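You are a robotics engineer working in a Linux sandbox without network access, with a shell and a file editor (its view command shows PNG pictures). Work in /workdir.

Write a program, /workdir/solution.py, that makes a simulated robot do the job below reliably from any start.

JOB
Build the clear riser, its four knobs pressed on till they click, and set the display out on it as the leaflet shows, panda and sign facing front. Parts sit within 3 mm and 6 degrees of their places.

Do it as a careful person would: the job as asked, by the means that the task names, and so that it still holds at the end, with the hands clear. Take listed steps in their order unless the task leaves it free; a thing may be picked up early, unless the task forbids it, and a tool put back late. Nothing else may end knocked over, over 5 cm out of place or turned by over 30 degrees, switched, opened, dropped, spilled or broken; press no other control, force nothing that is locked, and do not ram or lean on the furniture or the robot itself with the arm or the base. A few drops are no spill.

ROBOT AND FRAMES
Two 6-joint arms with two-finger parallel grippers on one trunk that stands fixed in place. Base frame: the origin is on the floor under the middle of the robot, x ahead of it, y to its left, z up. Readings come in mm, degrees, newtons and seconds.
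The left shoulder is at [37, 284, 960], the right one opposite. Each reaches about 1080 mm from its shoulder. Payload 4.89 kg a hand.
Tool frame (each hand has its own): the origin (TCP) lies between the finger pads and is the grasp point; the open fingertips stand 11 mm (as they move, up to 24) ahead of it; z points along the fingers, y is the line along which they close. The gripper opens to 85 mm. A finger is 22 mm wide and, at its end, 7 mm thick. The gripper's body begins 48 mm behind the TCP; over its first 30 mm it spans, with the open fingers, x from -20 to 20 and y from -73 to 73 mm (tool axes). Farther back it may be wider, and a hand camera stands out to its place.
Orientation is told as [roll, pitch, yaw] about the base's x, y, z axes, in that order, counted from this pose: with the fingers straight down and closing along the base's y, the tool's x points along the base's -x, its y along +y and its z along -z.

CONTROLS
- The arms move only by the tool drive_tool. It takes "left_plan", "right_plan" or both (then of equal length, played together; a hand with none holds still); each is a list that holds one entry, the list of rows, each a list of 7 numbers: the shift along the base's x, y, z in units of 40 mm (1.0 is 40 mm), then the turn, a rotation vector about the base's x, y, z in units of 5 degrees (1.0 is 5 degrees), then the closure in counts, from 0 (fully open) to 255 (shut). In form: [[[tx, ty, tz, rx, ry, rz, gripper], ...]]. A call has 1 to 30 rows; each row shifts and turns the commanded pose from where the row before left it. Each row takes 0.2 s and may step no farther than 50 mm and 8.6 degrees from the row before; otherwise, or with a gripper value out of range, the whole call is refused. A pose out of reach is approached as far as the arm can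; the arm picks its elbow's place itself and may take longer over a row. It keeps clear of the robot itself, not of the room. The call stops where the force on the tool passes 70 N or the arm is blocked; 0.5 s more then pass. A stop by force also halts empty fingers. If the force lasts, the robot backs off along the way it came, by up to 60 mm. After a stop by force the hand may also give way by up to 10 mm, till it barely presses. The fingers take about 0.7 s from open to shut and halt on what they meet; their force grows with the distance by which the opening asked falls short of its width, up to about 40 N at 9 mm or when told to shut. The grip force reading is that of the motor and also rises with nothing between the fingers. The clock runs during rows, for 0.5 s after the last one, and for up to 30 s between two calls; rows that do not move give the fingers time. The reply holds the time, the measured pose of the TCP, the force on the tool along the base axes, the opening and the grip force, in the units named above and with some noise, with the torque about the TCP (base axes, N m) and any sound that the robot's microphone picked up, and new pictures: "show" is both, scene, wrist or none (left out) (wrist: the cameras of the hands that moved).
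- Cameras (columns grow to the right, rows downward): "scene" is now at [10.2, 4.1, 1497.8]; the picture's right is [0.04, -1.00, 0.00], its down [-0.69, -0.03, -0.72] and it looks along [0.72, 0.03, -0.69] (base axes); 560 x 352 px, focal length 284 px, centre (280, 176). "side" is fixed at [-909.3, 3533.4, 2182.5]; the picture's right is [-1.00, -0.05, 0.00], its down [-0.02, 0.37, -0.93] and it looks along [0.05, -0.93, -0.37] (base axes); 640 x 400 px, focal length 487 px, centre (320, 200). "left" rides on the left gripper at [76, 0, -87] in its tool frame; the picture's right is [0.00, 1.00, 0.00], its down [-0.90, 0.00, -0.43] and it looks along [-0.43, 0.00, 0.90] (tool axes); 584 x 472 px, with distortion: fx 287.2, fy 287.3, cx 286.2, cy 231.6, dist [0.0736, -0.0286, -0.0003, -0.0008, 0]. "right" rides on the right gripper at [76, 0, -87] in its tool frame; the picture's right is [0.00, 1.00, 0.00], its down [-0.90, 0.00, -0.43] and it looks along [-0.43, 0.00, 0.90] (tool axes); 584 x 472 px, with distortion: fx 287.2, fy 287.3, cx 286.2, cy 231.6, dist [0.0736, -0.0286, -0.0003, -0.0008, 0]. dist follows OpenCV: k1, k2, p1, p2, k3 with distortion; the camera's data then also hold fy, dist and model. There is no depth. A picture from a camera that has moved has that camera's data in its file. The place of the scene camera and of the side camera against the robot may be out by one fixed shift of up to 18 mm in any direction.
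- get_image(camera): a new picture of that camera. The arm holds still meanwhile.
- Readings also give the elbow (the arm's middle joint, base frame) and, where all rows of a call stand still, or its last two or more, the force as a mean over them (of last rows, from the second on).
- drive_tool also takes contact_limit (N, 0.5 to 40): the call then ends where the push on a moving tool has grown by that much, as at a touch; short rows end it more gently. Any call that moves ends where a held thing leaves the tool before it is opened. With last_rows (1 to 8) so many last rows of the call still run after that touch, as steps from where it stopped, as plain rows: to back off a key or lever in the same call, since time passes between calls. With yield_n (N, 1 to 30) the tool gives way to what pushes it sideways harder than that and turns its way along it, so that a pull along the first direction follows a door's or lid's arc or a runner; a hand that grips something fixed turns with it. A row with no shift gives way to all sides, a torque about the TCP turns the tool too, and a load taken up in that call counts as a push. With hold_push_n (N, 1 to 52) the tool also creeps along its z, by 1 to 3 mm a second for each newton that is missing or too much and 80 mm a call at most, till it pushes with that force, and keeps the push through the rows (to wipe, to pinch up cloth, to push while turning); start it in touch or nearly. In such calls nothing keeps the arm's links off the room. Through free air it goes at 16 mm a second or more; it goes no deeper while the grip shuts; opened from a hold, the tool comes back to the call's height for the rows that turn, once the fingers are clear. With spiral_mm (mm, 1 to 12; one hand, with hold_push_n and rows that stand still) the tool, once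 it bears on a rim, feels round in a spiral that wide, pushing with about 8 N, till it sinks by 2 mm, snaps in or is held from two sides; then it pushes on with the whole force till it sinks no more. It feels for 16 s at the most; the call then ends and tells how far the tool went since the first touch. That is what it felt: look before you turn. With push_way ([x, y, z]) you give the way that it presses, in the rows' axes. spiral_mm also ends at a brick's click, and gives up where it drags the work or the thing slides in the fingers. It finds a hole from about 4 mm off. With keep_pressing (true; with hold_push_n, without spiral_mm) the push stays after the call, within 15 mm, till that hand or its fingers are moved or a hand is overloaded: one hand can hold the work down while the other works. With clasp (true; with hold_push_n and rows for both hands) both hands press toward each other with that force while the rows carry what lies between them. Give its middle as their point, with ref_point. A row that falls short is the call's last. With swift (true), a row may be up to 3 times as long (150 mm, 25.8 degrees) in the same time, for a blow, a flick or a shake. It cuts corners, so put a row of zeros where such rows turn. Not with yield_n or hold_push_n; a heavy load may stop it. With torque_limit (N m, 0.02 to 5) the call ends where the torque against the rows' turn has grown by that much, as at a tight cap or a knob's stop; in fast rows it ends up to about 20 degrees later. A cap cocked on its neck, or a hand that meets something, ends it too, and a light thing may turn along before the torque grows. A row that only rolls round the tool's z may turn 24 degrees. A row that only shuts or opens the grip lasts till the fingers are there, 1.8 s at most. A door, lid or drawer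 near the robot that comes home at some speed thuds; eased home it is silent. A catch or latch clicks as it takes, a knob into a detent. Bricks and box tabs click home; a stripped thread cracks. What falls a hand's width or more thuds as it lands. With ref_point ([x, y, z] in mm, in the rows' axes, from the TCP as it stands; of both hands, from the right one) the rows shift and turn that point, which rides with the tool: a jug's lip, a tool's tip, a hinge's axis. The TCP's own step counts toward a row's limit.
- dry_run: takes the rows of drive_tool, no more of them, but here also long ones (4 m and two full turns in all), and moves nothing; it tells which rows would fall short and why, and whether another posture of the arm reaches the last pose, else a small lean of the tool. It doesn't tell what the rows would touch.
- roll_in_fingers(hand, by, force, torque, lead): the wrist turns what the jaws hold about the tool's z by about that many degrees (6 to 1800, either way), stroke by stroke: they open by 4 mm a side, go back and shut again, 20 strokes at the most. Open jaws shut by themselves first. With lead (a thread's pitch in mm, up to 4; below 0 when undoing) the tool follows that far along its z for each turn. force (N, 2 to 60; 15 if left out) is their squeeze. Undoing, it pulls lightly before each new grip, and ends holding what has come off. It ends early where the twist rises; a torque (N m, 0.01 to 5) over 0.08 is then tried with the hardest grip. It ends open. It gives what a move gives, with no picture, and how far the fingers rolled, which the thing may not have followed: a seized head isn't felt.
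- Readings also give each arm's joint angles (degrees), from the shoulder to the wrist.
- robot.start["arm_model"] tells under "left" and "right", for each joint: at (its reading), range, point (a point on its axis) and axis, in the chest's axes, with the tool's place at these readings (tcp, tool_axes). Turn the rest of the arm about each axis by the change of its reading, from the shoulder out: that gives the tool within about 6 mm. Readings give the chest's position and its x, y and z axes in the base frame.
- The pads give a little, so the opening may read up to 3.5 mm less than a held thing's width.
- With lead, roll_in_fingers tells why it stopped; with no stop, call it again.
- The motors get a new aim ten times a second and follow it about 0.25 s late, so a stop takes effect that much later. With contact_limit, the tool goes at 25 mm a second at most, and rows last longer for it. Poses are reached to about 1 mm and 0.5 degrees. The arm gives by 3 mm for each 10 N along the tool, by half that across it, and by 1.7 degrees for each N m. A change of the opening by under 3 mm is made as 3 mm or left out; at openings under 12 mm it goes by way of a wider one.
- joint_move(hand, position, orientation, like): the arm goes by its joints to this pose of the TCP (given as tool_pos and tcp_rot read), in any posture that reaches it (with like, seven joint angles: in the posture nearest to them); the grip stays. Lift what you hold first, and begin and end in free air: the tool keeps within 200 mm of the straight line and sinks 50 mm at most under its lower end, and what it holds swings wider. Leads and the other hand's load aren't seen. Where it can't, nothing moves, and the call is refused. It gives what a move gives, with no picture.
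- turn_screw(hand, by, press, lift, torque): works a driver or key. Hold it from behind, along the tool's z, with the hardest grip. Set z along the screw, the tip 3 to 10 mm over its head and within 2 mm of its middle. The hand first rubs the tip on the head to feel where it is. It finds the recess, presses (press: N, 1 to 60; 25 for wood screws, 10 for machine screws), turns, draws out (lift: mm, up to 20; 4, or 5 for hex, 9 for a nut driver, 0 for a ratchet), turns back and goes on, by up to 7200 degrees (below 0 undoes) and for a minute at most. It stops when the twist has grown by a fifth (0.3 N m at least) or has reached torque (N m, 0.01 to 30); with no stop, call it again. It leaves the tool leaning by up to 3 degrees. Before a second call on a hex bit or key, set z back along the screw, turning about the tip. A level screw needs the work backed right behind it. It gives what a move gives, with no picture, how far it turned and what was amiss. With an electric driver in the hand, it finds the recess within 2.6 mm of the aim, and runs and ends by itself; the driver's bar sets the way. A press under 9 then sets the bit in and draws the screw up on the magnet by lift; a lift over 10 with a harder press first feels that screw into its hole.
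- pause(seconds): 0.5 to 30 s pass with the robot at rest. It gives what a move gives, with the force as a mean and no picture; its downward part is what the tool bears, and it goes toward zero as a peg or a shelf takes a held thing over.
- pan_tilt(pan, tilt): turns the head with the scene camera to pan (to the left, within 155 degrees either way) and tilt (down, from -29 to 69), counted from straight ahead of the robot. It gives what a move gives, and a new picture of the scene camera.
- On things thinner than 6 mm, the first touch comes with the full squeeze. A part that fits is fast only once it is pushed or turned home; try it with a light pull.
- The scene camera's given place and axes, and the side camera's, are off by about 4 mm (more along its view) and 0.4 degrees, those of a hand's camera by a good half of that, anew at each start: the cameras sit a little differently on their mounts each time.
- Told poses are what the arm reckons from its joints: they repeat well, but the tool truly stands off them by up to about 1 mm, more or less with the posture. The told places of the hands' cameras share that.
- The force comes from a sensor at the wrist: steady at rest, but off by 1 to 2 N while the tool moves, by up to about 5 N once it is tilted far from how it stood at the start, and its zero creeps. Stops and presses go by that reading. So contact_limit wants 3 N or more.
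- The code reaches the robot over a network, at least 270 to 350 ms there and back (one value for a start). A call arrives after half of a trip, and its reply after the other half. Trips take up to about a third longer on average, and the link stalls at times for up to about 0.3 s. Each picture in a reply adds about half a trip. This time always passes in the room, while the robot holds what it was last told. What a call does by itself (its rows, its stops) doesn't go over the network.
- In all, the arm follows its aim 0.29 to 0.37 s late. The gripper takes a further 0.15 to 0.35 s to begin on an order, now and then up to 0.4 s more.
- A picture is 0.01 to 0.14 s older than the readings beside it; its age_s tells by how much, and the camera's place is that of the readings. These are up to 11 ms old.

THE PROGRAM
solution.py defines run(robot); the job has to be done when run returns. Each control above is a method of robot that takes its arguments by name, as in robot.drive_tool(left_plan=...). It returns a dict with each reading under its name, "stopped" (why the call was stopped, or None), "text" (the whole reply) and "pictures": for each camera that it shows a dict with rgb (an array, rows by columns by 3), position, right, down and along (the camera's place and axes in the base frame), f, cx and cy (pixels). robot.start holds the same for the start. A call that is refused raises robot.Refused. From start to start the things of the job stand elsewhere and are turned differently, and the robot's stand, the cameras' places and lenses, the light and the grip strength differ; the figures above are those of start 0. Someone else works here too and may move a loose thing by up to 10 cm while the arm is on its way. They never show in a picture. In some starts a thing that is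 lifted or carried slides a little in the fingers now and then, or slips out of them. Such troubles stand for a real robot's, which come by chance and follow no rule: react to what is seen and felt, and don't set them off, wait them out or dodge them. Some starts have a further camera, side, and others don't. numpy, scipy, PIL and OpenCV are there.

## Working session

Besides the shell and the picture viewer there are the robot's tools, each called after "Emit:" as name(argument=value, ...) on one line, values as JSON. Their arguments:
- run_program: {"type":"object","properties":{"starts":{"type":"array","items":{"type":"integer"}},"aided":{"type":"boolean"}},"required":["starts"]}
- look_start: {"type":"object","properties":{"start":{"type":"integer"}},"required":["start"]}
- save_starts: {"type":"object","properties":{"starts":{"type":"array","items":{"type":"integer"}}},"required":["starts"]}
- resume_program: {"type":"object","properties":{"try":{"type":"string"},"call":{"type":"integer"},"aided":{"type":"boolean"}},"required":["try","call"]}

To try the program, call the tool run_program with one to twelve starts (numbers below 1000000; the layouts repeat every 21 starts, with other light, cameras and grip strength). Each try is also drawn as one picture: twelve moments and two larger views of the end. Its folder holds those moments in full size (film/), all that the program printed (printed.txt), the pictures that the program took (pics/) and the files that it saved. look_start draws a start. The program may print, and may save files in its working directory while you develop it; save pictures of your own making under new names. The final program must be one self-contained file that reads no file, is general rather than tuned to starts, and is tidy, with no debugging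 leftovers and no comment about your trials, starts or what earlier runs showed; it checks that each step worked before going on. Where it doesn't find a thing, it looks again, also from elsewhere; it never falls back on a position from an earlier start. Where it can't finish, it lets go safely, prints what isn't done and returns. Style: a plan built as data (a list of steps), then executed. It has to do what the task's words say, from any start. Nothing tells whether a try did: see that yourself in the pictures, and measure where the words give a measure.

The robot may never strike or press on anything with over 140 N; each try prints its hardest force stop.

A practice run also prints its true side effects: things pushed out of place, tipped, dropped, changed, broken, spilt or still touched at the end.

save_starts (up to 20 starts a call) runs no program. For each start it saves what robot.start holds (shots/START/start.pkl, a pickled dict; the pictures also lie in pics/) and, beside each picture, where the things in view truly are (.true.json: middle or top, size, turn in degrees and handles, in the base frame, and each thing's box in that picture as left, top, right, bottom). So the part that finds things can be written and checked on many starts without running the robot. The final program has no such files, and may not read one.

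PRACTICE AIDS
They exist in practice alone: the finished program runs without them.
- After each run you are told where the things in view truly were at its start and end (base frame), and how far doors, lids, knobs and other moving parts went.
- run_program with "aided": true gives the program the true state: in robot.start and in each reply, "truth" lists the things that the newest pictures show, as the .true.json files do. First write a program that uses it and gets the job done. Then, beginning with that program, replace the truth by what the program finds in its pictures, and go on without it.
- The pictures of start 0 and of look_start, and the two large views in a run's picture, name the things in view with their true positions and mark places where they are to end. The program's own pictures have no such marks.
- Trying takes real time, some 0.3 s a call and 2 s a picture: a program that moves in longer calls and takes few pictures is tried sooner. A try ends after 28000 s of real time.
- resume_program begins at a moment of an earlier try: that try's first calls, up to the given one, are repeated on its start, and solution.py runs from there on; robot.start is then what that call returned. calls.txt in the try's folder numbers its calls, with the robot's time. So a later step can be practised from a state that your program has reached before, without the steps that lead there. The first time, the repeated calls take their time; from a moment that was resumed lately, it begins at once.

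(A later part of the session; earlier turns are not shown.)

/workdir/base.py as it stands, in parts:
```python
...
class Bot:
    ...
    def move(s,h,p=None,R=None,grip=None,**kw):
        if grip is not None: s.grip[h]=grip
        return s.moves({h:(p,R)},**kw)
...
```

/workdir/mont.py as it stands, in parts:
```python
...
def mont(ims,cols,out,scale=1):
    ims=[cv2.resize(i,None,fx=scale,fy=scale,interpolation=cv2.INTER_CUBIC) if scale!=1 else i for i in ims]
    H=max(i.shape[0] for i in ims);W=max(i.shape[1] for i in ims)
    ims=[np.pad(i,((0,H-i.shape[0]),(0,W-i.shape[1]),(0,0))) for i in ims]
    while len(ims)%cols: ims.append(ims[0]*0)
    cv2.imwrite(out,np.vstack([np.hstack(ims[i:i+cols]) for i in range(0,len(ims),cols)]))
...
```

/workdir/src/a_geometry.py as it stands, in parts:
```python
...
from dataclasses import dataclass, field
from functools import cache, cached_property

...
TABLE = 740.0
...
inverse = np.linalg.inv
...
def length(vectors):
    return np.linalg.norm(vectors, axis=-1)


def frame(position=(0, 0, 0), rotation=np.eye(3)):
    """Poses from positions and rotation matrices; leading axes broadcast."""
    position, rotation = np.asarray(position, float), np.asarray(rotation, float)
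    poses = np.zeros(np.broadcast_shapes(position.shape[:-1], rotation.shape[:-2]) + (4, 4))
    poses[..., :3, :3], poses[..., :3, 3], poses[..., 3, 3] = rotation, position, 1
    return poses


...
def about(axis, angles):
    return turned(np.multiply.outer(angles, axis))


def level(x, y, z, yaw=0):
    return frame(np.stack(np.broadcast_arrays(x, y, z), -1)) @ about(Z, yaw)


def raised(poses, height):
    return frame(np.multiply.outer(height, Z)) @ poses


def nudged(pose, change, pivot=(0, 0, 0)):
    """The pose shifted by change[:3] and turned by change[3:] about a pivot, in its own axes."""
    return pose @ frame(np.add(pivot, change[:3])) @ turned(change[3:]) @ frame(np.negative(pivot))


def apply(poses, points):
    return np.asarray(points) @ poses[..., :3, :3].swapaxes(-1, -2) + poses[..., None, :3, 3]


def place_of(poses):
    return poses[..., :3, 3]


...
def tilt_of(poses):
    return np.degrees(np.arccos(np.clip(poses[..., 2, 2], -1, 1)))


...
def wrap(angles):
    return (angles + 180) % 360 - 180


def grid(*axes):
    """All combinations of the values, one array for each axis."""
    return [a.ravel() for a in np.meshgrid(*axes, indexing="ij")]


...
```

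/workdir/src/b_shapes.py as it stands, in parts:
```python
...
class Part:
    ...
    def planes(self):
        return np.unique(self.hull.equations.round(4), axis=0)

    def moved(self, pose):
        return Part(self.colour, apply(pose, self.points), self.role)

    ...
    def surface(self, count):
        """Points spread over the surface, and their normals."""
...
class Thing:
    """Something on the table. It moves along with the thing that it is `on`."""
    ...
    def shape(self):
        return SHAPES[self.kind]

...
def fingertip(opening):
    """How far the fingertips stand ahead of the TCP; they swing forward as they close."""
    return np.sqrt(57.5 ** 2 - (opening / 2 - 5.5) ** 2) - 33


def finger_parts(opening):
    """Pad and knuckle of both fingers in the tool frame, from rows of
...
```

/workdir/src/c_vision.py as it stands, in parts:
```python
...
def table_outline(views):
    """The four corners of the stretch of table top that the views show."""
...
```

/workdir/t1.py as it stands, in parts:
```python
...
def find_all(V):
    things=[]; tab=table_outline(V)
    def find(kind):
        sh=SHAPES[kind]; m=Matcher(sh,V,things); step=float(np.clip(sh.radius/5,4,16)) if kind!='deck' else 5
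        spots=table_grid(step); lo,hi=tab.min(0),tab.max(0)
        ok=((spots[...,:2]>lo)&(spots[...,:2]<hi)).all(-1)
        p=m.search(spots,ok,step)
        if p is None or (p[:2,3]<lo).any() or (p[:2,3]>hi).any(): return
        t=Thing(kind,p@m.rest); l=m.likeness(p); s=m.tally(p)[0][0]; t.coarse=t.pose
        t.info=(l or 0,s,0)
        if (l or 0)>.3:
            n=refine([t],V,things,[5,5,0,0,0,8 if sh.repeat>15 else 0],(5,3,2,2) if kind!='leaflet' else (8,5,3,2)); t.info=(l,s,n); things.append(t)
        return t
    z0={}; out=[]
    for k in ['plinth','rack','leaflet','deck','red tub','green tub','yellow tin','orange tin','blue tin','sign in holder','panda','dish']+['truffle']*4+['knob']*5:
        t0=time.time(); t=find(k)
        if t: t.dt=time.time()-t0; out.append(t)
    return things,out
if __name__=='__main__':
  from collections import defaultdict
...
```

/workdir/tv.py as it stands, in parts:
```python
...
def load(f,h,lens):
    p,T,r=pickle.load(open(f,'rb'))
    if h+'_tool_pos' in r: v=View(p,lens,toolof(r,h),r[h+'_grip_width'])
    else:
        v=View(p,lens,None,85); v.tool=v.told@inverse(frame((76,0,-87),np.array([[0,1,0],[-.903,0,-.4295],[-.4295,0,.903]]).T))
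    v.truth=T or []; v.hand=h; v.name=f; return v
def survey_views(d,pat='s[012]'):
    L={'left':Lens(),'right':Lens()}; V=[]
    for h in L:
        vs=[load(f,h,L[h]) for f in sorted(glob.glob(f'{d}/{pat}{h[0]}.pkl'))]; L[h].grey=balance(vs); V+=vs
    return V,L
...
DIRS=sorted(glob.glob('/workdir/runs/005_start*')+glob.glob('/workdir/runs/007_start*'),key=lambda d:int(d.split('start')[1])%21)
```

View /workdir/start0/pics/000_scene.png

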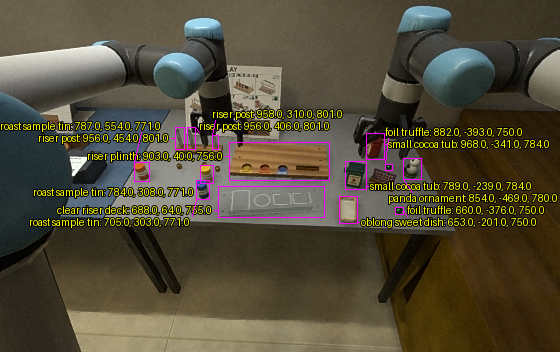

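```bash
cd /workdir && cat kin.py | head -60; cat e2.py; ls runs v | head -120; cat mont.py; ls runs/006_start1 runs/006_start1/* | head -60
```

```text
import numpy as np,pickle
from scipy.spatial.transform import Rotation as Rot
def fk(m,q):
    R=np.eye(3);t=np.zeros(3)
    for a,p,ax,v in zip(m['at'],m['point'],m['axis'],q):
        r=Rot.from_rotvec(np.array(ax)*np.radians(v-a)).as_matrix();p=np.array(p)
        t=t+R@(p-r@p);R=R@r
    return R@np.array(m['tcp'])+t+[0,0,960],R@np.array(m['tool_axes']).T
def run(robot):
    b=Bot(robot)
    pickle.dump(robot.start.get('truth'),open('t0.pkl','wb'))
    survey(b)
    b.moves({'left':((880,560,1000),rpy(0,-15,-60)),'right':((880,-480,1000),rpy(0,-15,60))},hold=1)
    b.pic('left','s3l');b.pic('right','s3r')
runs:
002_start0
003_start0
004_start0
005_start0
005_start13
005_start16
005_start18
005_start2
005_start9
006_start0
006_start1
006_start11
006_start12
006_start13
006_start4
006_start6
006_start8
007_start22
007_start24
007_start25
007_start26
007_start27
007_start28
007_start29
007_start31
007_start32
007_start33
007_start35
007_start36

v:
a.png
b.png
c.png
sc0.png
sc12.png
sc18.png
sc6.png
import cv2,numpy as np,pickle,sys
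def mont(ims,cols,out,scale=1):
    ims=[cv2.resize(i,None,fx=scale,fy=scale,interpolation=cv2.INTER_CUBIC) if scale!=1 else i for i in ims]
    H=max(i.shape[0] for i in ims);W=max(i.shape[1] for i in ims)
    ims=[np.pad(i,((0,H-i.shape[0]),(0,W-i.shape[1]),(0,0))) for i in ims]
    while len(ims)%cols: ims.append(ims[0]*0)
    cv2.imwrite(out,np.vstack([np.hstack(ims[i:i+cols]) for i in range(0,len(ims),cols)]))
def ld(f): return np.ascontiguousarray(pickle.load(open(f,'rb'))[0]['rgb'][::-1,::-1,::-1])
def br(i,g=1.4): return np.clip(i.astype(float)*g,0,255).astype(np.uint8)
runs/006_start1/calls.txt
runs/006_start1/film.png
runs/006_start1/k0a.pkl
runs/006_start1/k0b.pkl
runs/006_start1/k0c.pkl
runs/006_start1/k0d.pkl
runs/006_start1/k10a.pkl
runs/006_start1/k10b.pkl
runs/006_start1/k10c.pkl
runs/006_start1/k10d.pkl
runs/006_start1/k11a.pkl
runs/006_start1/k11b.pkl
runs/006_start1/k11c.pkl
runs/006_start1/k11d.pkl
runs/006_start1/k12a.pkl
runs/006_start1/k12b.pkl
runs/006_start1/k12c.pkl
runs/006_start1/k12d.pkl
runs/006_start1/k13a.pkl
runs/006_start1/k13b.pkl
runs/006_start1/k13c.pkl
runs/006_start1/k13d.pkl
runs/006_start1/k14a.pkl
runs/006_start1/k14b.pkl
runs/006_start1/k14c.pkl
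runs/006_start1/k14d.pkl
runs/006_start1/k15a.pkl
runs/006_start1/k15b.pkl
runs/006_start1/k15c.pkl
runs/006_start1/k15d.pkl
runs/006_start1/k1a.pkl
runs/006_start1/k1b.pkl
runs/006_start1/k1c.pkl
runs/006_start1/k1d.pkl
runs/006_start1/k2a.pkl
runs/006_start1/k3a.pkl
runs/006_start1/k3b.pkl
runs/006_start1/k3c.pkl
runs/006_start1/k3d.pkl
runs/006_start1/k4a.pkl
runs/006_start1/k4b.pkl
runs/006_start1/k4c.pkl
runs/006_start1/k4d.pkl
runs/006_start1/k5a.pkl
runs/006_start1/k5b.pkl
runs/006_start1/k5c.pkl
runs/006_start1/k5d.pkl
runs/006_start1/k6a.pkl
runs/006_start1/k6b.pkl
runs/006_start1/k6c.pkl
runs/006_start1/k6d.pkl
runs/006_start1/k7a.pkl
runs/006_start1/k7b.pkl
runs/006_start1/k7c.pkl
runs/006_start1/k7d.pkl
runs/006_start1/k8a.pkl
runs/006_start1/k8b.pkl
runs/006_start1/k8c.pkl
runs/006_start1/k8d.pkl
runs/006_start1/k9a.pkl
```

```bash
cd /workdir && cat > t5.py <<'EOF'
from t1 import *
import pickle
W={}
for d in DIRS:
    V,L=survey_views(d); things,out=find_all(V)
    c={}; keep=[]
    for t in things:
        c[t.kind]=c.get(t.kind,0)+1
        if c[t.kind]<={'knob':4,'truffle':3}.get(t.kind,1): keep.append((t.kind,t.pose))
    W[int(d.split('start')[1])%21]=(table_outline(V),keep)
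pickle.dump(W,open('worlds.pkl','wb'))
EOF
OMP_NUM_THREADS=1 python t5.py && cat > t6.py <<'EOF'
from tv import *
W=pickle.load(open('worlds.pkl','rb'))
def top(tab,things,label='',k=.3,extra=()):
    im=np.full((int(760*k),int(1500*k),3),255,np.uint8)
    f=lambda P:(np.c_[780-P[:,1],1300-P[:,0]]*k).round().astype(np.int32)
    cv2.polylines(im,[f(tab)],True,(150,150,150))
    for side in (1,-1):
        for r in (915,1060): cv2.circle(im,tuple(f(np.array([[60,420*side]]))[0].tolist()),int(r*k),(220,220,220))
    col={'plinth':(40,110,170),'deck':(200,200,0),'leaflet':(180,180,180),'rack':(0,70,120),'red tub':(0,0,220),'green tub':(0,120,0),'yellow tin':(0,220,220),'orange tin':(0,130,255),'blue tin':(255,60,0),'sign in holder':(150,0,150),'panda':(0,0,0),'dish':(150,200,230),'truffle':(0,255,0),'knob':(0,160,200)}
    for kind,pose in things:
        P=apply(pose,SHAPES[kind].points); cv2.fillConvexPoly(im,cv2.convexHull(f(P)),col.get(kind,(90,90,90)))
        if kind in('plinth','deck'): cv2.circle(im,tuple(f(apply(pose,[(110,-40,0)]))[0].tolist()),3,(0,0,0),-1)
    for P in extra: cv2.polylines(im,[cv2.convexHull(f(P))],True,(255,0,255))
    cv2.putText(im,label,(5,15),0,.5,(0,0,0)); return im
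if __name__=='__main__':
    mont([top(*W[k],str(k),extra=[apply(level(795,30,0,-90),SHAPES['plinth'].points)]) for k in sorted(W)],3,'v/a.png')
    import pickle,glob
    print({tuple(pickle.load(open(f,'rb'))['chest position']) for f in glob.glob('shots/*/start.pkl')})
EOF
OMP_NUM_THREADS=1 python t6.py
```

```text
{(-0.0, 0.0, 960.2), (-0.1, -0.1, 960.1), (0.1, 0.1, 959.8), (0.1, 0.0, 959.9), (0.0, 0.1, 959.8), (0.1, 0.1, 960.0), (0.0, -0.1, 960.0), (-0.0, -0.0, 960.0), (0.1, 0.0, 960.0), (0.1, 0.1, 959.9), (0.0, -0.1, 959.9), (-0.0, -0.2, 960.0), (0.2, 0.1, 959.9), (-0.0, -0.0, 960.1), (-0.0, -0.1, 960.2), (-0.2, 0.0, 960.2), (0.0, 0.1, 960.1)}
```

View /workdir/v/a.png

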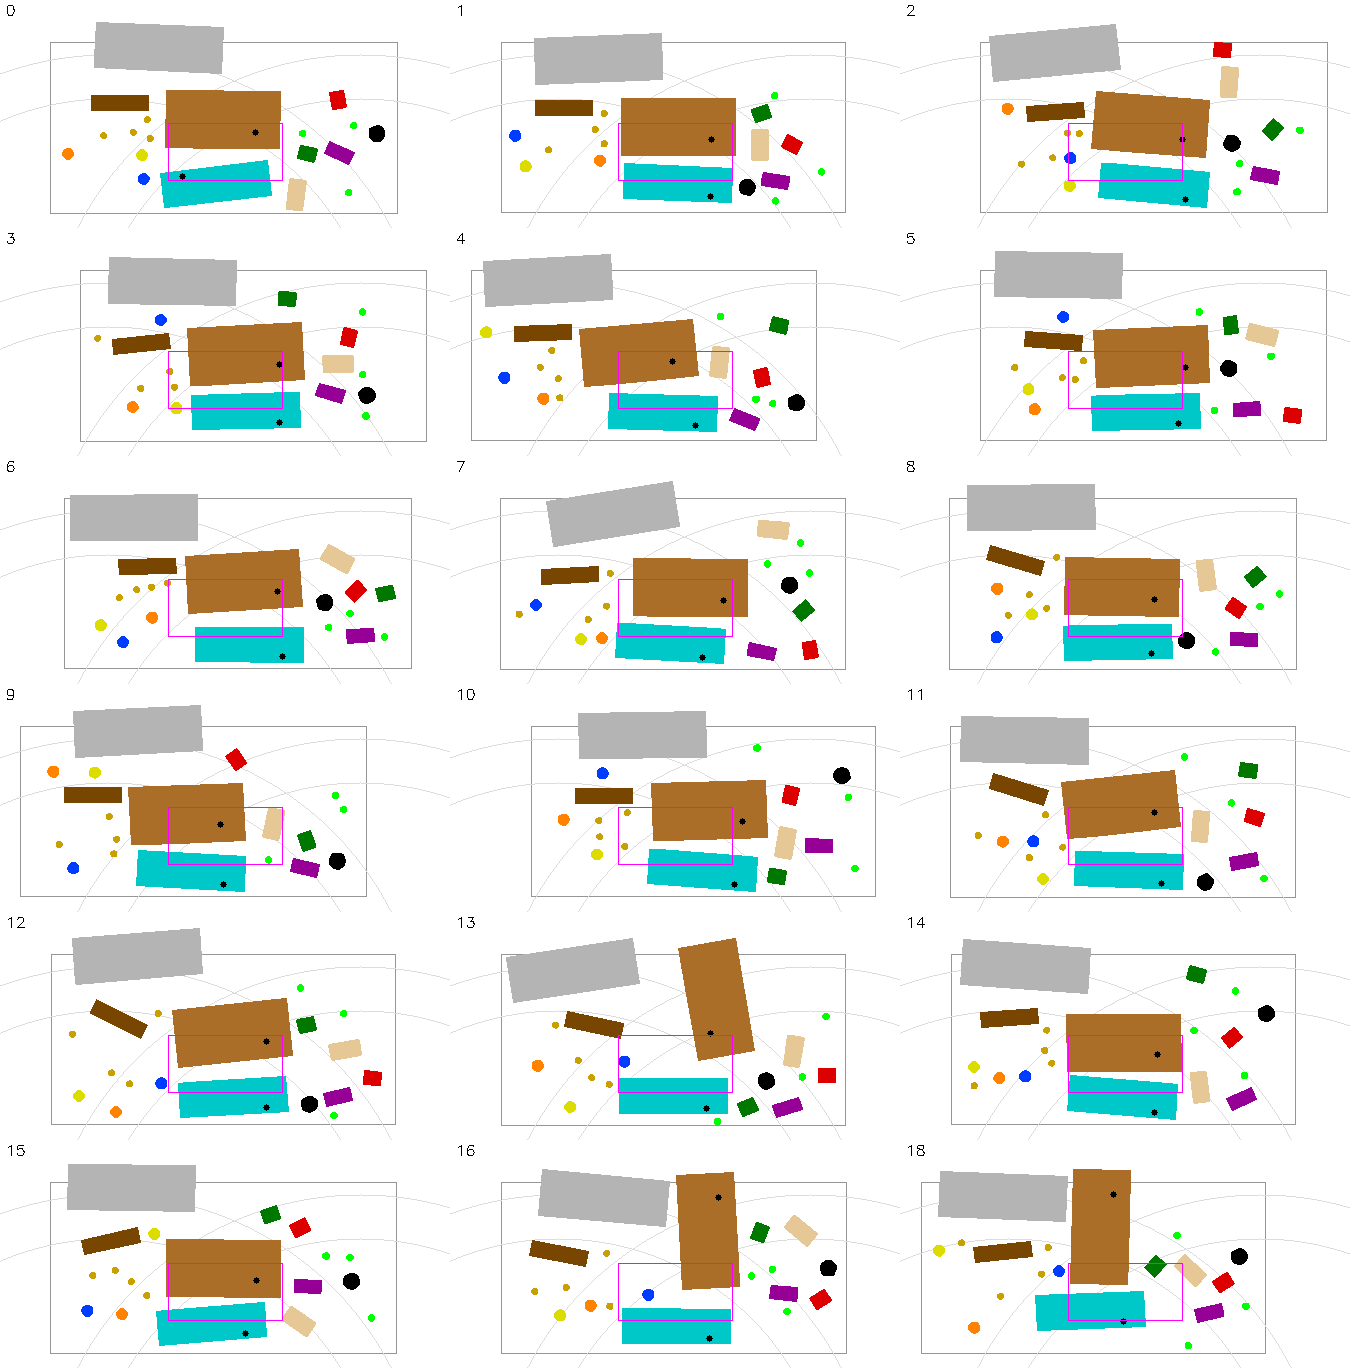

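```bash
cd /workdir && cat > src/d_space.py <<'EOF'

# ------------------------------------------------------------------------ reach and free space

DOWN = frame(rotation=np.diag([-1.0, 1, -1]))


def tool_pose(position, angles):
    return frame(position, Rotation.from_euler("xyz", angles, degrees=True).as_matrix()) @ DOWN


def posture(side, tools):
    """For poses of the left (1) or right (-1) tool: the reach that the arm has to spare,
    the roll of its last joint, and the level direction in which it points."""
    mirror = np.array([1, side, 1])
    x, z = tools[..., :3, 0] * mirror, tools[..., :3, 2] * mirror
    wrist = place_of(tools) * mirror - 242 * z - (60, 420, 960)
    pan = np.arctan2(wrist[..., 1], wrist[..., 0]) + np.arcsin(134 / length(wrist[..., :2]))
    ahead = np.stack([np.cos(pan), np.sin(pan), 0 * pan], -1)
    link = np.cross(z, np.cross(Z, ahead))
    link /= length(link)[..., None]
    spare = 817 - np.sqrt(length(wrist - 100 * link) ** 2 - 134 ** 2)
    roll = np.degrees(np.arctan2(-(x * np.cross(link, z)).sum(-1), -(x * link).sum(-1)))
    return spare, roll, ahead * mirror


def within_reach(side, tools):
    """The poses, drawn toward the shoulder where the arm would not get there."""
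    for _ in range(2):
        spare, _, ahead = posture(side, tools)
        tools = frame(ahead * np.minimum(spare - 4, 0)[..., None]) @ tools
    return tools


def blend(side, start, goal):
    """Closely spaced tool poses from start to goal that turn the way the wrist can."""
    ends = []
    for pose in (start, goal):
        angles = Rotation.from_matrix((pose @ DOWN)[:3, :3]).as_euler("xyz", degrees=True)
        ahead = posture(side, pose)[2]
        pan = np.degrees(np.arctan2(ahead[1], ahead[0]))
        ends.append(np.r_[place_of(pose), angles[:2], pan + wrap(angles[2] - pan)])
    change = ends[1] - ends[0]
    rows = int(np.ceil(max(length(change[:3]) / 24, length(change[3:]) / 7, 1)))
    values = np.linspace(*ends, 4 * rows + 1)
    return tool_pose(values[:, :3], values[:, 3:])


def skin(parts, spacing, margin=0):
    """Points all over the parts; a fourth column holds the margin to be kept around each."""
    dense = np.vstack([part.points for part in parts] + [part.surface(3000)[0] for part in parts])
    points = dense[np.unique((dense / spacing).round(), axis=0, return_index=True)[1]]
    return np.c_[points, np.full(len(points), margin)]


@cache
def gripper_skin(opening):
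    fingers = finger_parts(opening)
    return np.vstack([skin(fingers[:2], 6), skin(fingers[2:] + [PALM], 13, 2),
                      skin(WRIST[::2], 22, 6), skin(WRIST[1:2], 45, 12)])


@cache
def thing_skin(shape):
    return skin(shape.parts, np.clip(shape.radius / 5, 6, 16))


class Relief:
    """The height of the things over each millimetre of the table, widened by even margins."""
    CORNER, SIZE = np.array([450, -800]), np.array([850, 1700])

    def __init__(self, things):
        heights = np.full(self.SIZE, TABLE, np.float32)
        for part in [part.moved(thing.pose) for thing in things for part in thing.shape.parts
                     if part.role not in ("print", "line")]:
            corners = self.cells(part.points)
            low, high = corners.min(0), corners.max(0) + 1
            inside = np.zeros(high - low, np.uint8)
            cv2.fillConvexPoly(inside, cv2.convexHull(corners - low)[..., ::-1].copy(), 1)
            cells = np.argwhere(inside) + low
            roofs = part.planes[part.planes[:, 2] > 0.1]
            top = (-((cells + self.CORNER) @ roofs[:, :2].T + roofs[:, 3]) / roofs[:, 2]).min(-1)
            top = top.clip(max=part.points[:, 2].max())
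            heights[tuple(cells.T)] = np.maximum(heights[tuple(cells.T)], top)
        widened = [heights]
        for _ in range(14):
            crossed = cv2.dilate(widened[-1], cv2.getStructuringElement(cv2.MORPH_CROSS, (3, 3)))
            widened.append(cv2.dilate(crossed, np.ones((3, 3), np.uint8)))
        self.heights = np.stack(widened)

    def cells(self, points):
        return np.clip(points[..., :2] - self.CORNER + 0.5, 0, self.SIZE - 1).astype(np.int32)

    def overlap(self, poses, body, margin):
        """How far a body in each of these poses would have to rise to clear everything."""
        world = apply(poses.astype(np.float32), body[:, :3].astype(np.float32))
        cells, widths = self.cells(world), (body[:, 3].astype(int) + margin) // 2
        return (self.heights[widths, cells[..., 0], cells[..., 1]] - world[..., 2]).max(-1)

    def crowding(self, poses, body):
        """A cost for the poses that grows as the room around the body shrinks."""
        cost, free = np.full(len(poses), np.inf), np.arange(len(poses))
        for margin, price in ((0, 9), (2, 2), (4, 0.7), (6, 0.25), (10, 0)):
            free = free[self.overlap(poses[free], body, margin) < -0.4]
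            cost[free] = price
        return cost

    def route(self, side, start, goal, body, gap):
        """Poses that lead straight up from start and then, `gap` above all things, over goal."""
        poses = blend(side, start, goal)
        poses[:, 2, 3] = min(start[2, 3], goal[2, 3])
        for _ in range(2):
            rise = self.overlap(poses, body, 14) + gap
            rise[-1] = max(rise[-1], goal[2, 3] - poses[-1, 2, 3])
            rise[0] = max(rise[0], start[2, 3] - poses[0, 2, 3])
            apart = abs(np.subtract.outer(*[np.arange(len(poses))] * 2))
            heights = (poses[:, 2, 3] + rise.clip(min=0) - 8 * (apart - 4).clip(min=0)).max(1)
            poses[:, 2, 3] = heights
            poses = within_reach(side, poses)
        return [poses[0], *poses[::4]]


# -------------------------------------------------------------------------------------- grasps

@dataclass(frozen=True)
class Handle:
    """Two opposite faces of a thing that the fingers can pinch."""
    width: float
    depths: tuple           # heights for the fingers' lowest corner, the best first
    azimuths: tuple = (0,)  # at 0 the fingers close along the thing's y
    at: tuple = (0, 0)
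    shifts: tuple = (0,)    # along the faces
    squeeze: float = 12     # by how much the opening asked falls short of the width
    lean: float = 55        # the most that the tool may lean along the faces
    cost: float = 0


HANDLES = {
    "plinth": [Handle(36.5, (8.5,), (90, 270), (-20, -60), lean=15),
               Handle(36.5, (8.5,), (90, 270), (-90, -60), lean=15, cost=1),
               Handle(15, (21.5,), (0, 180), SLOT, (0, -25, 25), cost=8)],
    "deck": [Handle(4, (6,), (0, 180), (0, 55.5), lean=30)],
    "post": [Handle(15, (56, 70))],
    "sign": [Handle(4, (20, 32), (0, 180))],
    "knob": [Handle(20, (1.5, 4))],
    "dish": [Handle(55.6, (1.5, 5), (90,), shifts=(0, -15, 15), squeeze=4)],
    "panda": [Handle(33, (42,), (0, 180), squeeze=5), Handle(37.4, (44,), (90, 270), squeeze=5)],
    "truffle": [Handle(21.4, (4.5, 1.5), squeeze=2.5)],
    **{f"{colour} tin": [Handle(36.4, (20, 34), squeeze=6)] for colour in SOCKETS},
    **{f"{colour} tub": [Handle(46, (46, 60), (0,), shifts=(0, -16, 16), squeeze=6),
                         Handle(57.6, (46, 60), (90,), shifts=(0, -11, 11), squeeze=6)]
       for colour in ("green", "red")},
}


@cache
def grasps(shape, handle, flipped):
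    """Tool poses in the thing's frame, one row for each turn after which the thing looks the
    same again, and a cost for each column. Flipped grasps come from the underside."""
    leans = np.arange(-handle.lean, handle.lean + 1, 5)
    azimuth, depth, shift, lean, centred = grid(handle.azimuths, handle.depths, handle.shifts,
                                                leans, (0, 1))
    corner = -11 * np.clip(lean / 35, -1, 1) * (1 - centred)
    height = depth + (11 - abs(corner)) * abs(np.sin(np.radians(lean)))
    poses = (level(*handle.at, height, azimuth) @ level(shift, 0, 0) @ about(Y, lean) @ DOWN
             @ level(-corner, 0, -fingertip(handle.width)))
    if flipped:
        poses = nudged(frame(), [0, 0, 0, 0, 180, 0], shape.middle) @ poses
    cost = handle.cost + 1.5 * (depth != handle.depths[0]) + 2 * (shift != 0) + 3 * centred
    keep = (centred == 0) | (abs(lean) >= 35)
    return about(Z, np.arange(0, 360, shape.repeat))[:, None] @ poses[keep], cost[keep]


def effort(side, tools, relief, opening):
    """A cost for working at each of the tool poses, infinite where the arm cannot."""
    spare, roll, _ = posture(side, raised(tools, 20))
    lean = tilt_of(tools @ DOWN)
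    cost = (lean / 22) ** 2 + (roll / 125) ** 4 + ((32 - spare).clip(min=0) / 13) ** 2
    cost += 1.5 * (-tools[..., 2, 0]).clip(min=0)
    possible = (spare > 3) & (abs(roll) < 163) & (lean < 58)
    cost[possible] += relief.crowding(tools[possible], gripper_skin(round(opening)))
    return np.where(possible, cost, np.inf), roll


@dataclass
class Move:
    """A way to take a thing and to bring it to a goal."""
    cost: float
    side: int
    handle: Handle
    opening: float
    grasp: np.ndarray       # the tool's pose in the thing's frame
    spin: np.ndarray        # which of the goal's equal turns the thing ends in


def choose_move(thing, goal, before, after):
    """The cheapest move, given the relief when it is taken and when it is let go; or None."""
    moves = []
    for side, handle in product((1, -1), HANDLES[thing.kind]):
        poses, cost = grasps(thing.shape, handle, thing.pose[2, 2] < -0.5)
        leave, last_roll = effort(side, goal @ poses, after, handle.width + 6)
        if np.isinf(leave).all():
            continue
        useful = np.isfinite(leave).any(0)
        poses, cost, leave, last_roll = (a[..., useful, :, :] if a.ndim > 2 else a[..., useful]
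                                         for a in (poses, cost, leave, last_roll))
        for opening, price in ((handle.width + 15, 0), (handle.width + 6, 3)):
            take, first_roll = effort(side, thing.pose @ poses, before, opening)
            total = take[:, None] + leave + abs(first_roll[:, None] - last_roll) / 150 + cost
            first, last, column = np.unravel_index(total.argmin(), total.shape)
            moves.append(Move(total.min() + price, side, handle, opening, poses[first, column],
                              poses[last, column] @ inverse(poses[first, column])))
            if total.min() < 6:
                break
    return min((move for move in moves if np.isfinite(move.cost)), key=lambda move: move.cost,
               default=None)
EOF
sed -i 's/^from functools import cache, cached_property/from functools import cache, cached_property\nfrom itertools import product/' src/a_geometry.py
cat > t7.py <<'EOF'
from tv import *
W=pickle.load(open('worlds.pkl','rb'))
def desc(m,t,goal):
    if m is None: return 'NONE'
    a=t.pose@m.grasp; b=goal@m.spin@m.grasp
    f=lambda T:'lean %2.0f roll %4.0f spare %3.0f'%(tilt_of(T@DOWN),posture(m.side,T)[1],posture(m.side,T)[0])
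    return '%s c%4.1f w%.0f o%.0f | %s | %s'%('LR'[m.side<0],m.cost,m.handle.width,m.opening-m.handle.width,f(a),f(b))
for L in map(int,sys.argv[1:]):
    tab,ks=W[L]; things=[Thing(k,p) for k,p in ks]
    g=lambda k:[t for t in things if t.kind==k]
    pl,deck=g('plinth')[0],g('deck')[0]
    y=float(np.clip(pl.pose[1,3],0,70))
    pl.pose=level(805,y,TABLE,-90); deck.pose=level(620,deck.pose[1,3],TABLE,-90)
    things+=[Thing('post',g('rack')[0].pose@level(x,0,5)) for x,_ in RACK_HOLES]
    h=g('sign in holder')[0]; h.kind='holder'; things.append(Thing('sign',h.pose@SIGN_IN_HOLDER))
    D=pl.pose@level(0,35.5,7+SHOULDER)
    steps=[(t,pl.pose@level(x,y,7)) for t,(x,y) in zip(g('post'),POST_HOLES)]+[(g('sign')[0],pl.pose@level(*SLOT,20))]
    steps+=[(g(c+' tin')[0],pl.pose@level(*at,6)) for c,at in SOCKETS.items()]+[(deck,D)]
    steps+=[(t,D@level(x,y,DECK_TOP)) for t,(x,y) in zip(g('knob'),DECK_HOLES)]
    steps+=[(g(k)[0],D@level(*MARKS[k],DECK_TOP)) for k in ('green tub','red tub','dish','panda')]
    steps+=[(t,D@level(*MARKS['dish'],DECK_TOP)@level(0,y,3)) for t,y in zip(g('truffle'),(29,-29,0))]
    for t,goal in steps:
        t0=time.time(); before=Relief(things); t1=time.time()
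        after=Relief([o for o in things if o is not t]+[Thing(t.kind,goal)])
        m=choose_move(t,goal,before,after)
        if len(sys.argv)==2 or m is None or m.cost>12: print(L,'%-10s'%t.kind,t.pose[:2,3].round(),desc(m,t,goal),'%.2f %.2f'%(t1-t0,time.time()-t1))
        t.pose=goal
print(len(gripper_skin(30)))
EOF
OMP_NUM_THREADS=1 python t7.py 0
```

```text
0 post       [959. 309.] L c 3.2 w15 o15 | lean  5 roll   45 spare  27 | lean  5 roll    6 spare  94 0.37 0.37
0 post       [959. 357.] L c 6.2 w15 o15 | lean 25 roll   -4 spare 122 | lean 25 roll   11 spare  33 0.39 0.28
0 post       [958. 405.] L c 2.8 w15 o15 | lean  5 roll   39 spare  37 | lean  5 roll    7 spare 168 0.09 0.26
0 post       [958. 453.] L c 3.2 w15 o15 | lean 10 roll   36 spare  53 | lean 10 roll   29 spare  34 0.18 0.34
0 sign       [ 792. -349.] R c 4.5 w4 o15 | lean  0 roll  -69 spare 190 | lean  0 roll  107 spare 155 0.09 0.26
0 yellow tin [784. 308.] L c 2.6 w36 o15 | lean  0 roll  -62 spare 193 | lean  0 roll  -80 spare 194 0.09 0.53
0 orange tin [789. 555.] L c 2.5 w36 o15 | lean  0 roll  -66 spare 185 | lean  0 roll  -75 spare 166 0.14 0.30
0 blue tin   [705. 303.] L c 2.8 w36 o15 | lean  0 roll  -92 spare 271 | lean  0 roll  -70 spare 133 0.10 0.32
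0 deck       [620.  61.] L c 6.9 w4 o15 | lean 20 roll  103 spare 256 | lean 20 roll  101 spare  28 0.12 0.22
0 knob       [861. 338.] L c 2.3 w20 o15 | lean  0 roll   11 spare 122 | lean  0 roll    6 spare  64 0.11 0.41
0 knob       [849. 436.] L c11.0 w20 o15 | lean 40 roll   35 spare 231 | lean 40 roll   40 spare  29 0.09 0.23
0 knob       [902. 291.] L c 2.4 w20 o15 | lean  5 roll   14 spare  53 | lean  5 roll   21 spare 116 0.09 0.24
0 knob       [840. 281.] L c 3.4 w20 o15 | lean 10 roll  -47 spare 170 | lean 10 roll  -33 spare  32 0.09 0.26
0 green tub  [ 789. -242.] L c 7.2 w58 o15 | lean 25 roll   21 spare  23 | lean 25 roll   10 spare 181 0.09 0.28
0 red tub    [ 969. -344.] R c 6.6 w46 o15 | lean 25 roll  -15 spare 111 | lean 25 roll  -70 spare  36 0.10 0.14
0 dish       [ 652. -205.] R c 2.3 w56 o15 | lean  0 roll   15 spare 300 | lean  0 roll   16 spare  58 0.10 0.23
0 panda      [ 855. -475.] R c 4.7 w33 o15 | lean 10 roll   59 spare 143 | lean 10 roll  -72 spare  36 0.20 0.18
0 truffle    [ 857. -227.] R c 9.6 w21 o15 | lean  0 roll    4 spare 107 | lean  0 roll    0 spare  29 0.11 0.24
0 truffle    [ 883. -397.] R c 6.1 w21 o15 | lean 25 roll   23 spare 186 | lean 25 roll   17 spare 178 0.09 0.24
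0 truffle    [ 659. -380.] R c 6.1 w21 o15 | lean 25 roll   23 spare 410 | lean 25 roll   16 spare 153 0.09 0.30
633
```

```bash
cd /workdir && ls src
cat runs/006_start1/calls.txt | head -12 | cut -c1-400; python - <<'EOF'
import pickle
p,T,r=pickle.load(open('/workdir/runs/006_start1/k0c.pkl','rb'))
print({k:v for k,v in r.items() if k!='truth'}); print(T[:3]); print({k:v for k,v in p.items() if k!='rgb'})
EOF
```

```text
a_geometry.py
b_shapes.py
c_vision.py
d_space.py
1 2.0 s drive_tool
2 2.3 s get_image
3 2.7 s get_image
4 4.8 s drive_tool
5 6.0 s drive_tool
6 6.3 s get_image
7 9.3 s drive_tool
8 11.6 s drive_tool
9 11.9 s get_image
10 13.5 s drive_tool
11 13.8 s get_image
12 16.9 s drive_tool
{'stopped': None, 'text': "t: 13.5\nleft_tool_pos: [746.6, 532.4, 915.5]\nleft_tcp_rot: [-0.1, 0.1, 14.9]\nleft_contact_force: [-0.7, -0.2, -1.3]\nleft_wrist_torque: [0.03, -0.08, 0.03]\nleft_grip_width: 36.5\nleft_grasp_force: 40.2\nleft_joint angles: [-20.4, 32.1, 0.0, 82.4, 114.4, 89.9, -5.6]\nleft_elbow: [273.8, 492.0, 1320.2]\nright_tool_pos: [559.5, -448.8, 1000.2]\nright_tcp_rot: [0.0, 0.0, -0.1]\nright_contact_force: [-0.1, 0.3, -0.5]\nright_wrist_torque: [-0.04, -0.01, 0.01]\nright_grip_width: 85.2\nright_grasp_force: 0.0\nright_joint angles: [-18.8, 2.3, 0.0, 109.0, 111.3, 90.0, -18.7]\nright_elbow: [77.9, -419.0, 1385.0]\nleft joints allow a turn about the tool's z of: [170.0, -180.0]\nchest position: [0.2, 0.2, 959.9]\nchest axes: [[1.0, 0.0, -0.0001], [0.0, 1.0, -0.0001], [0.0001, 0.0001, 1.0]]\nhead pan, tilt: [5.4, 44.1]", 't': 13.5, 'left_tool_pos': [746.6, 532.4, 915.5], 'left_tcp_rot': [-0.1, 0.1, 14.9], 'left_contact_force': [-0.7, -0.2, -1.3], 'left_wrist_torque': [0.03, -0.08, 0.03], 'left_grip_width': 36.5, 'left_grasp_force': 40.2, 'left_joint angles':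 [-20.4, 32.1, 0.0, 82.4, 114.4, 89.9, -5.6], 'left_elbow': [273.8, 492.0, 1320.2], 'right_tool_pos': [559.5, -448.8, 1000.2], 'right_tcp_rot': [0.0, 0.0, -0.1], 'right_contact_force': [-0.1, 0.3, -0.5], 'right_wrist_torque': [-0.04, -0.01, 0.01], 'right_grip_width': 85.2, 'right_grasp_force': 0.0, 'right_joint angles': [-18.8, 2.3, 0.0, 109.0, 111.3, 90.0, -18.7], 'right_elbow': [77.9, -419.0, 1385.0], "left joints allow a turn about the tool's z of": [170.0, -180.0], 'chest position': [0.2, 0.2, 959.9], 'chest axes': [[1.0, 0.0, -0.0001], [0.0, 1.0, -0.0001], [0.0001, 0.0001, 1.0]], 'head pan, tilt': [5.4, 44.1]}
[{'name': 'riser plinth', 'centre': [876.0, 27.0, 756.0], 'size': [380.0, 190.0, 32.0], 'yaw': -90.0, 'tilt': 0, 'foot_top_z': [740.0, 772.0]}, {'name': 'riser post', 'centre': [939.0, 475.0, 801.0], 'size': [15.0, 15.0, 113.0], 'yaw': -90.0, 'tilt': 0, 'foot_top_z': [745.0, 858.0]}, {'name': 'riser post', 'centre': [939.0, 427.0, 801.0], 'size': [15.0, 15.0, 113.0], 'yaw': -90.0, 'tilt': 0, 'foot_top_z': [745.0, 858.0]}]
{'position': array([ 673.2,  512.7, 1002.5]), 'right': array([-0.2555,  0.9668, -0.0033]), 'down': array([0.8729, 0.2322, 0.4292]), 'along': array([ 0.4158,  0.1068, -0.9032]), 'f': 287.2, 'cx': 286.2, 'cy': 231.6, 'fy': 287.3, 'dist': array([ 0.0736, -0.0286, -0.0003, -0.0008,  0.    ]), 'model': 'radial', 'age_s': 0.039}
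```

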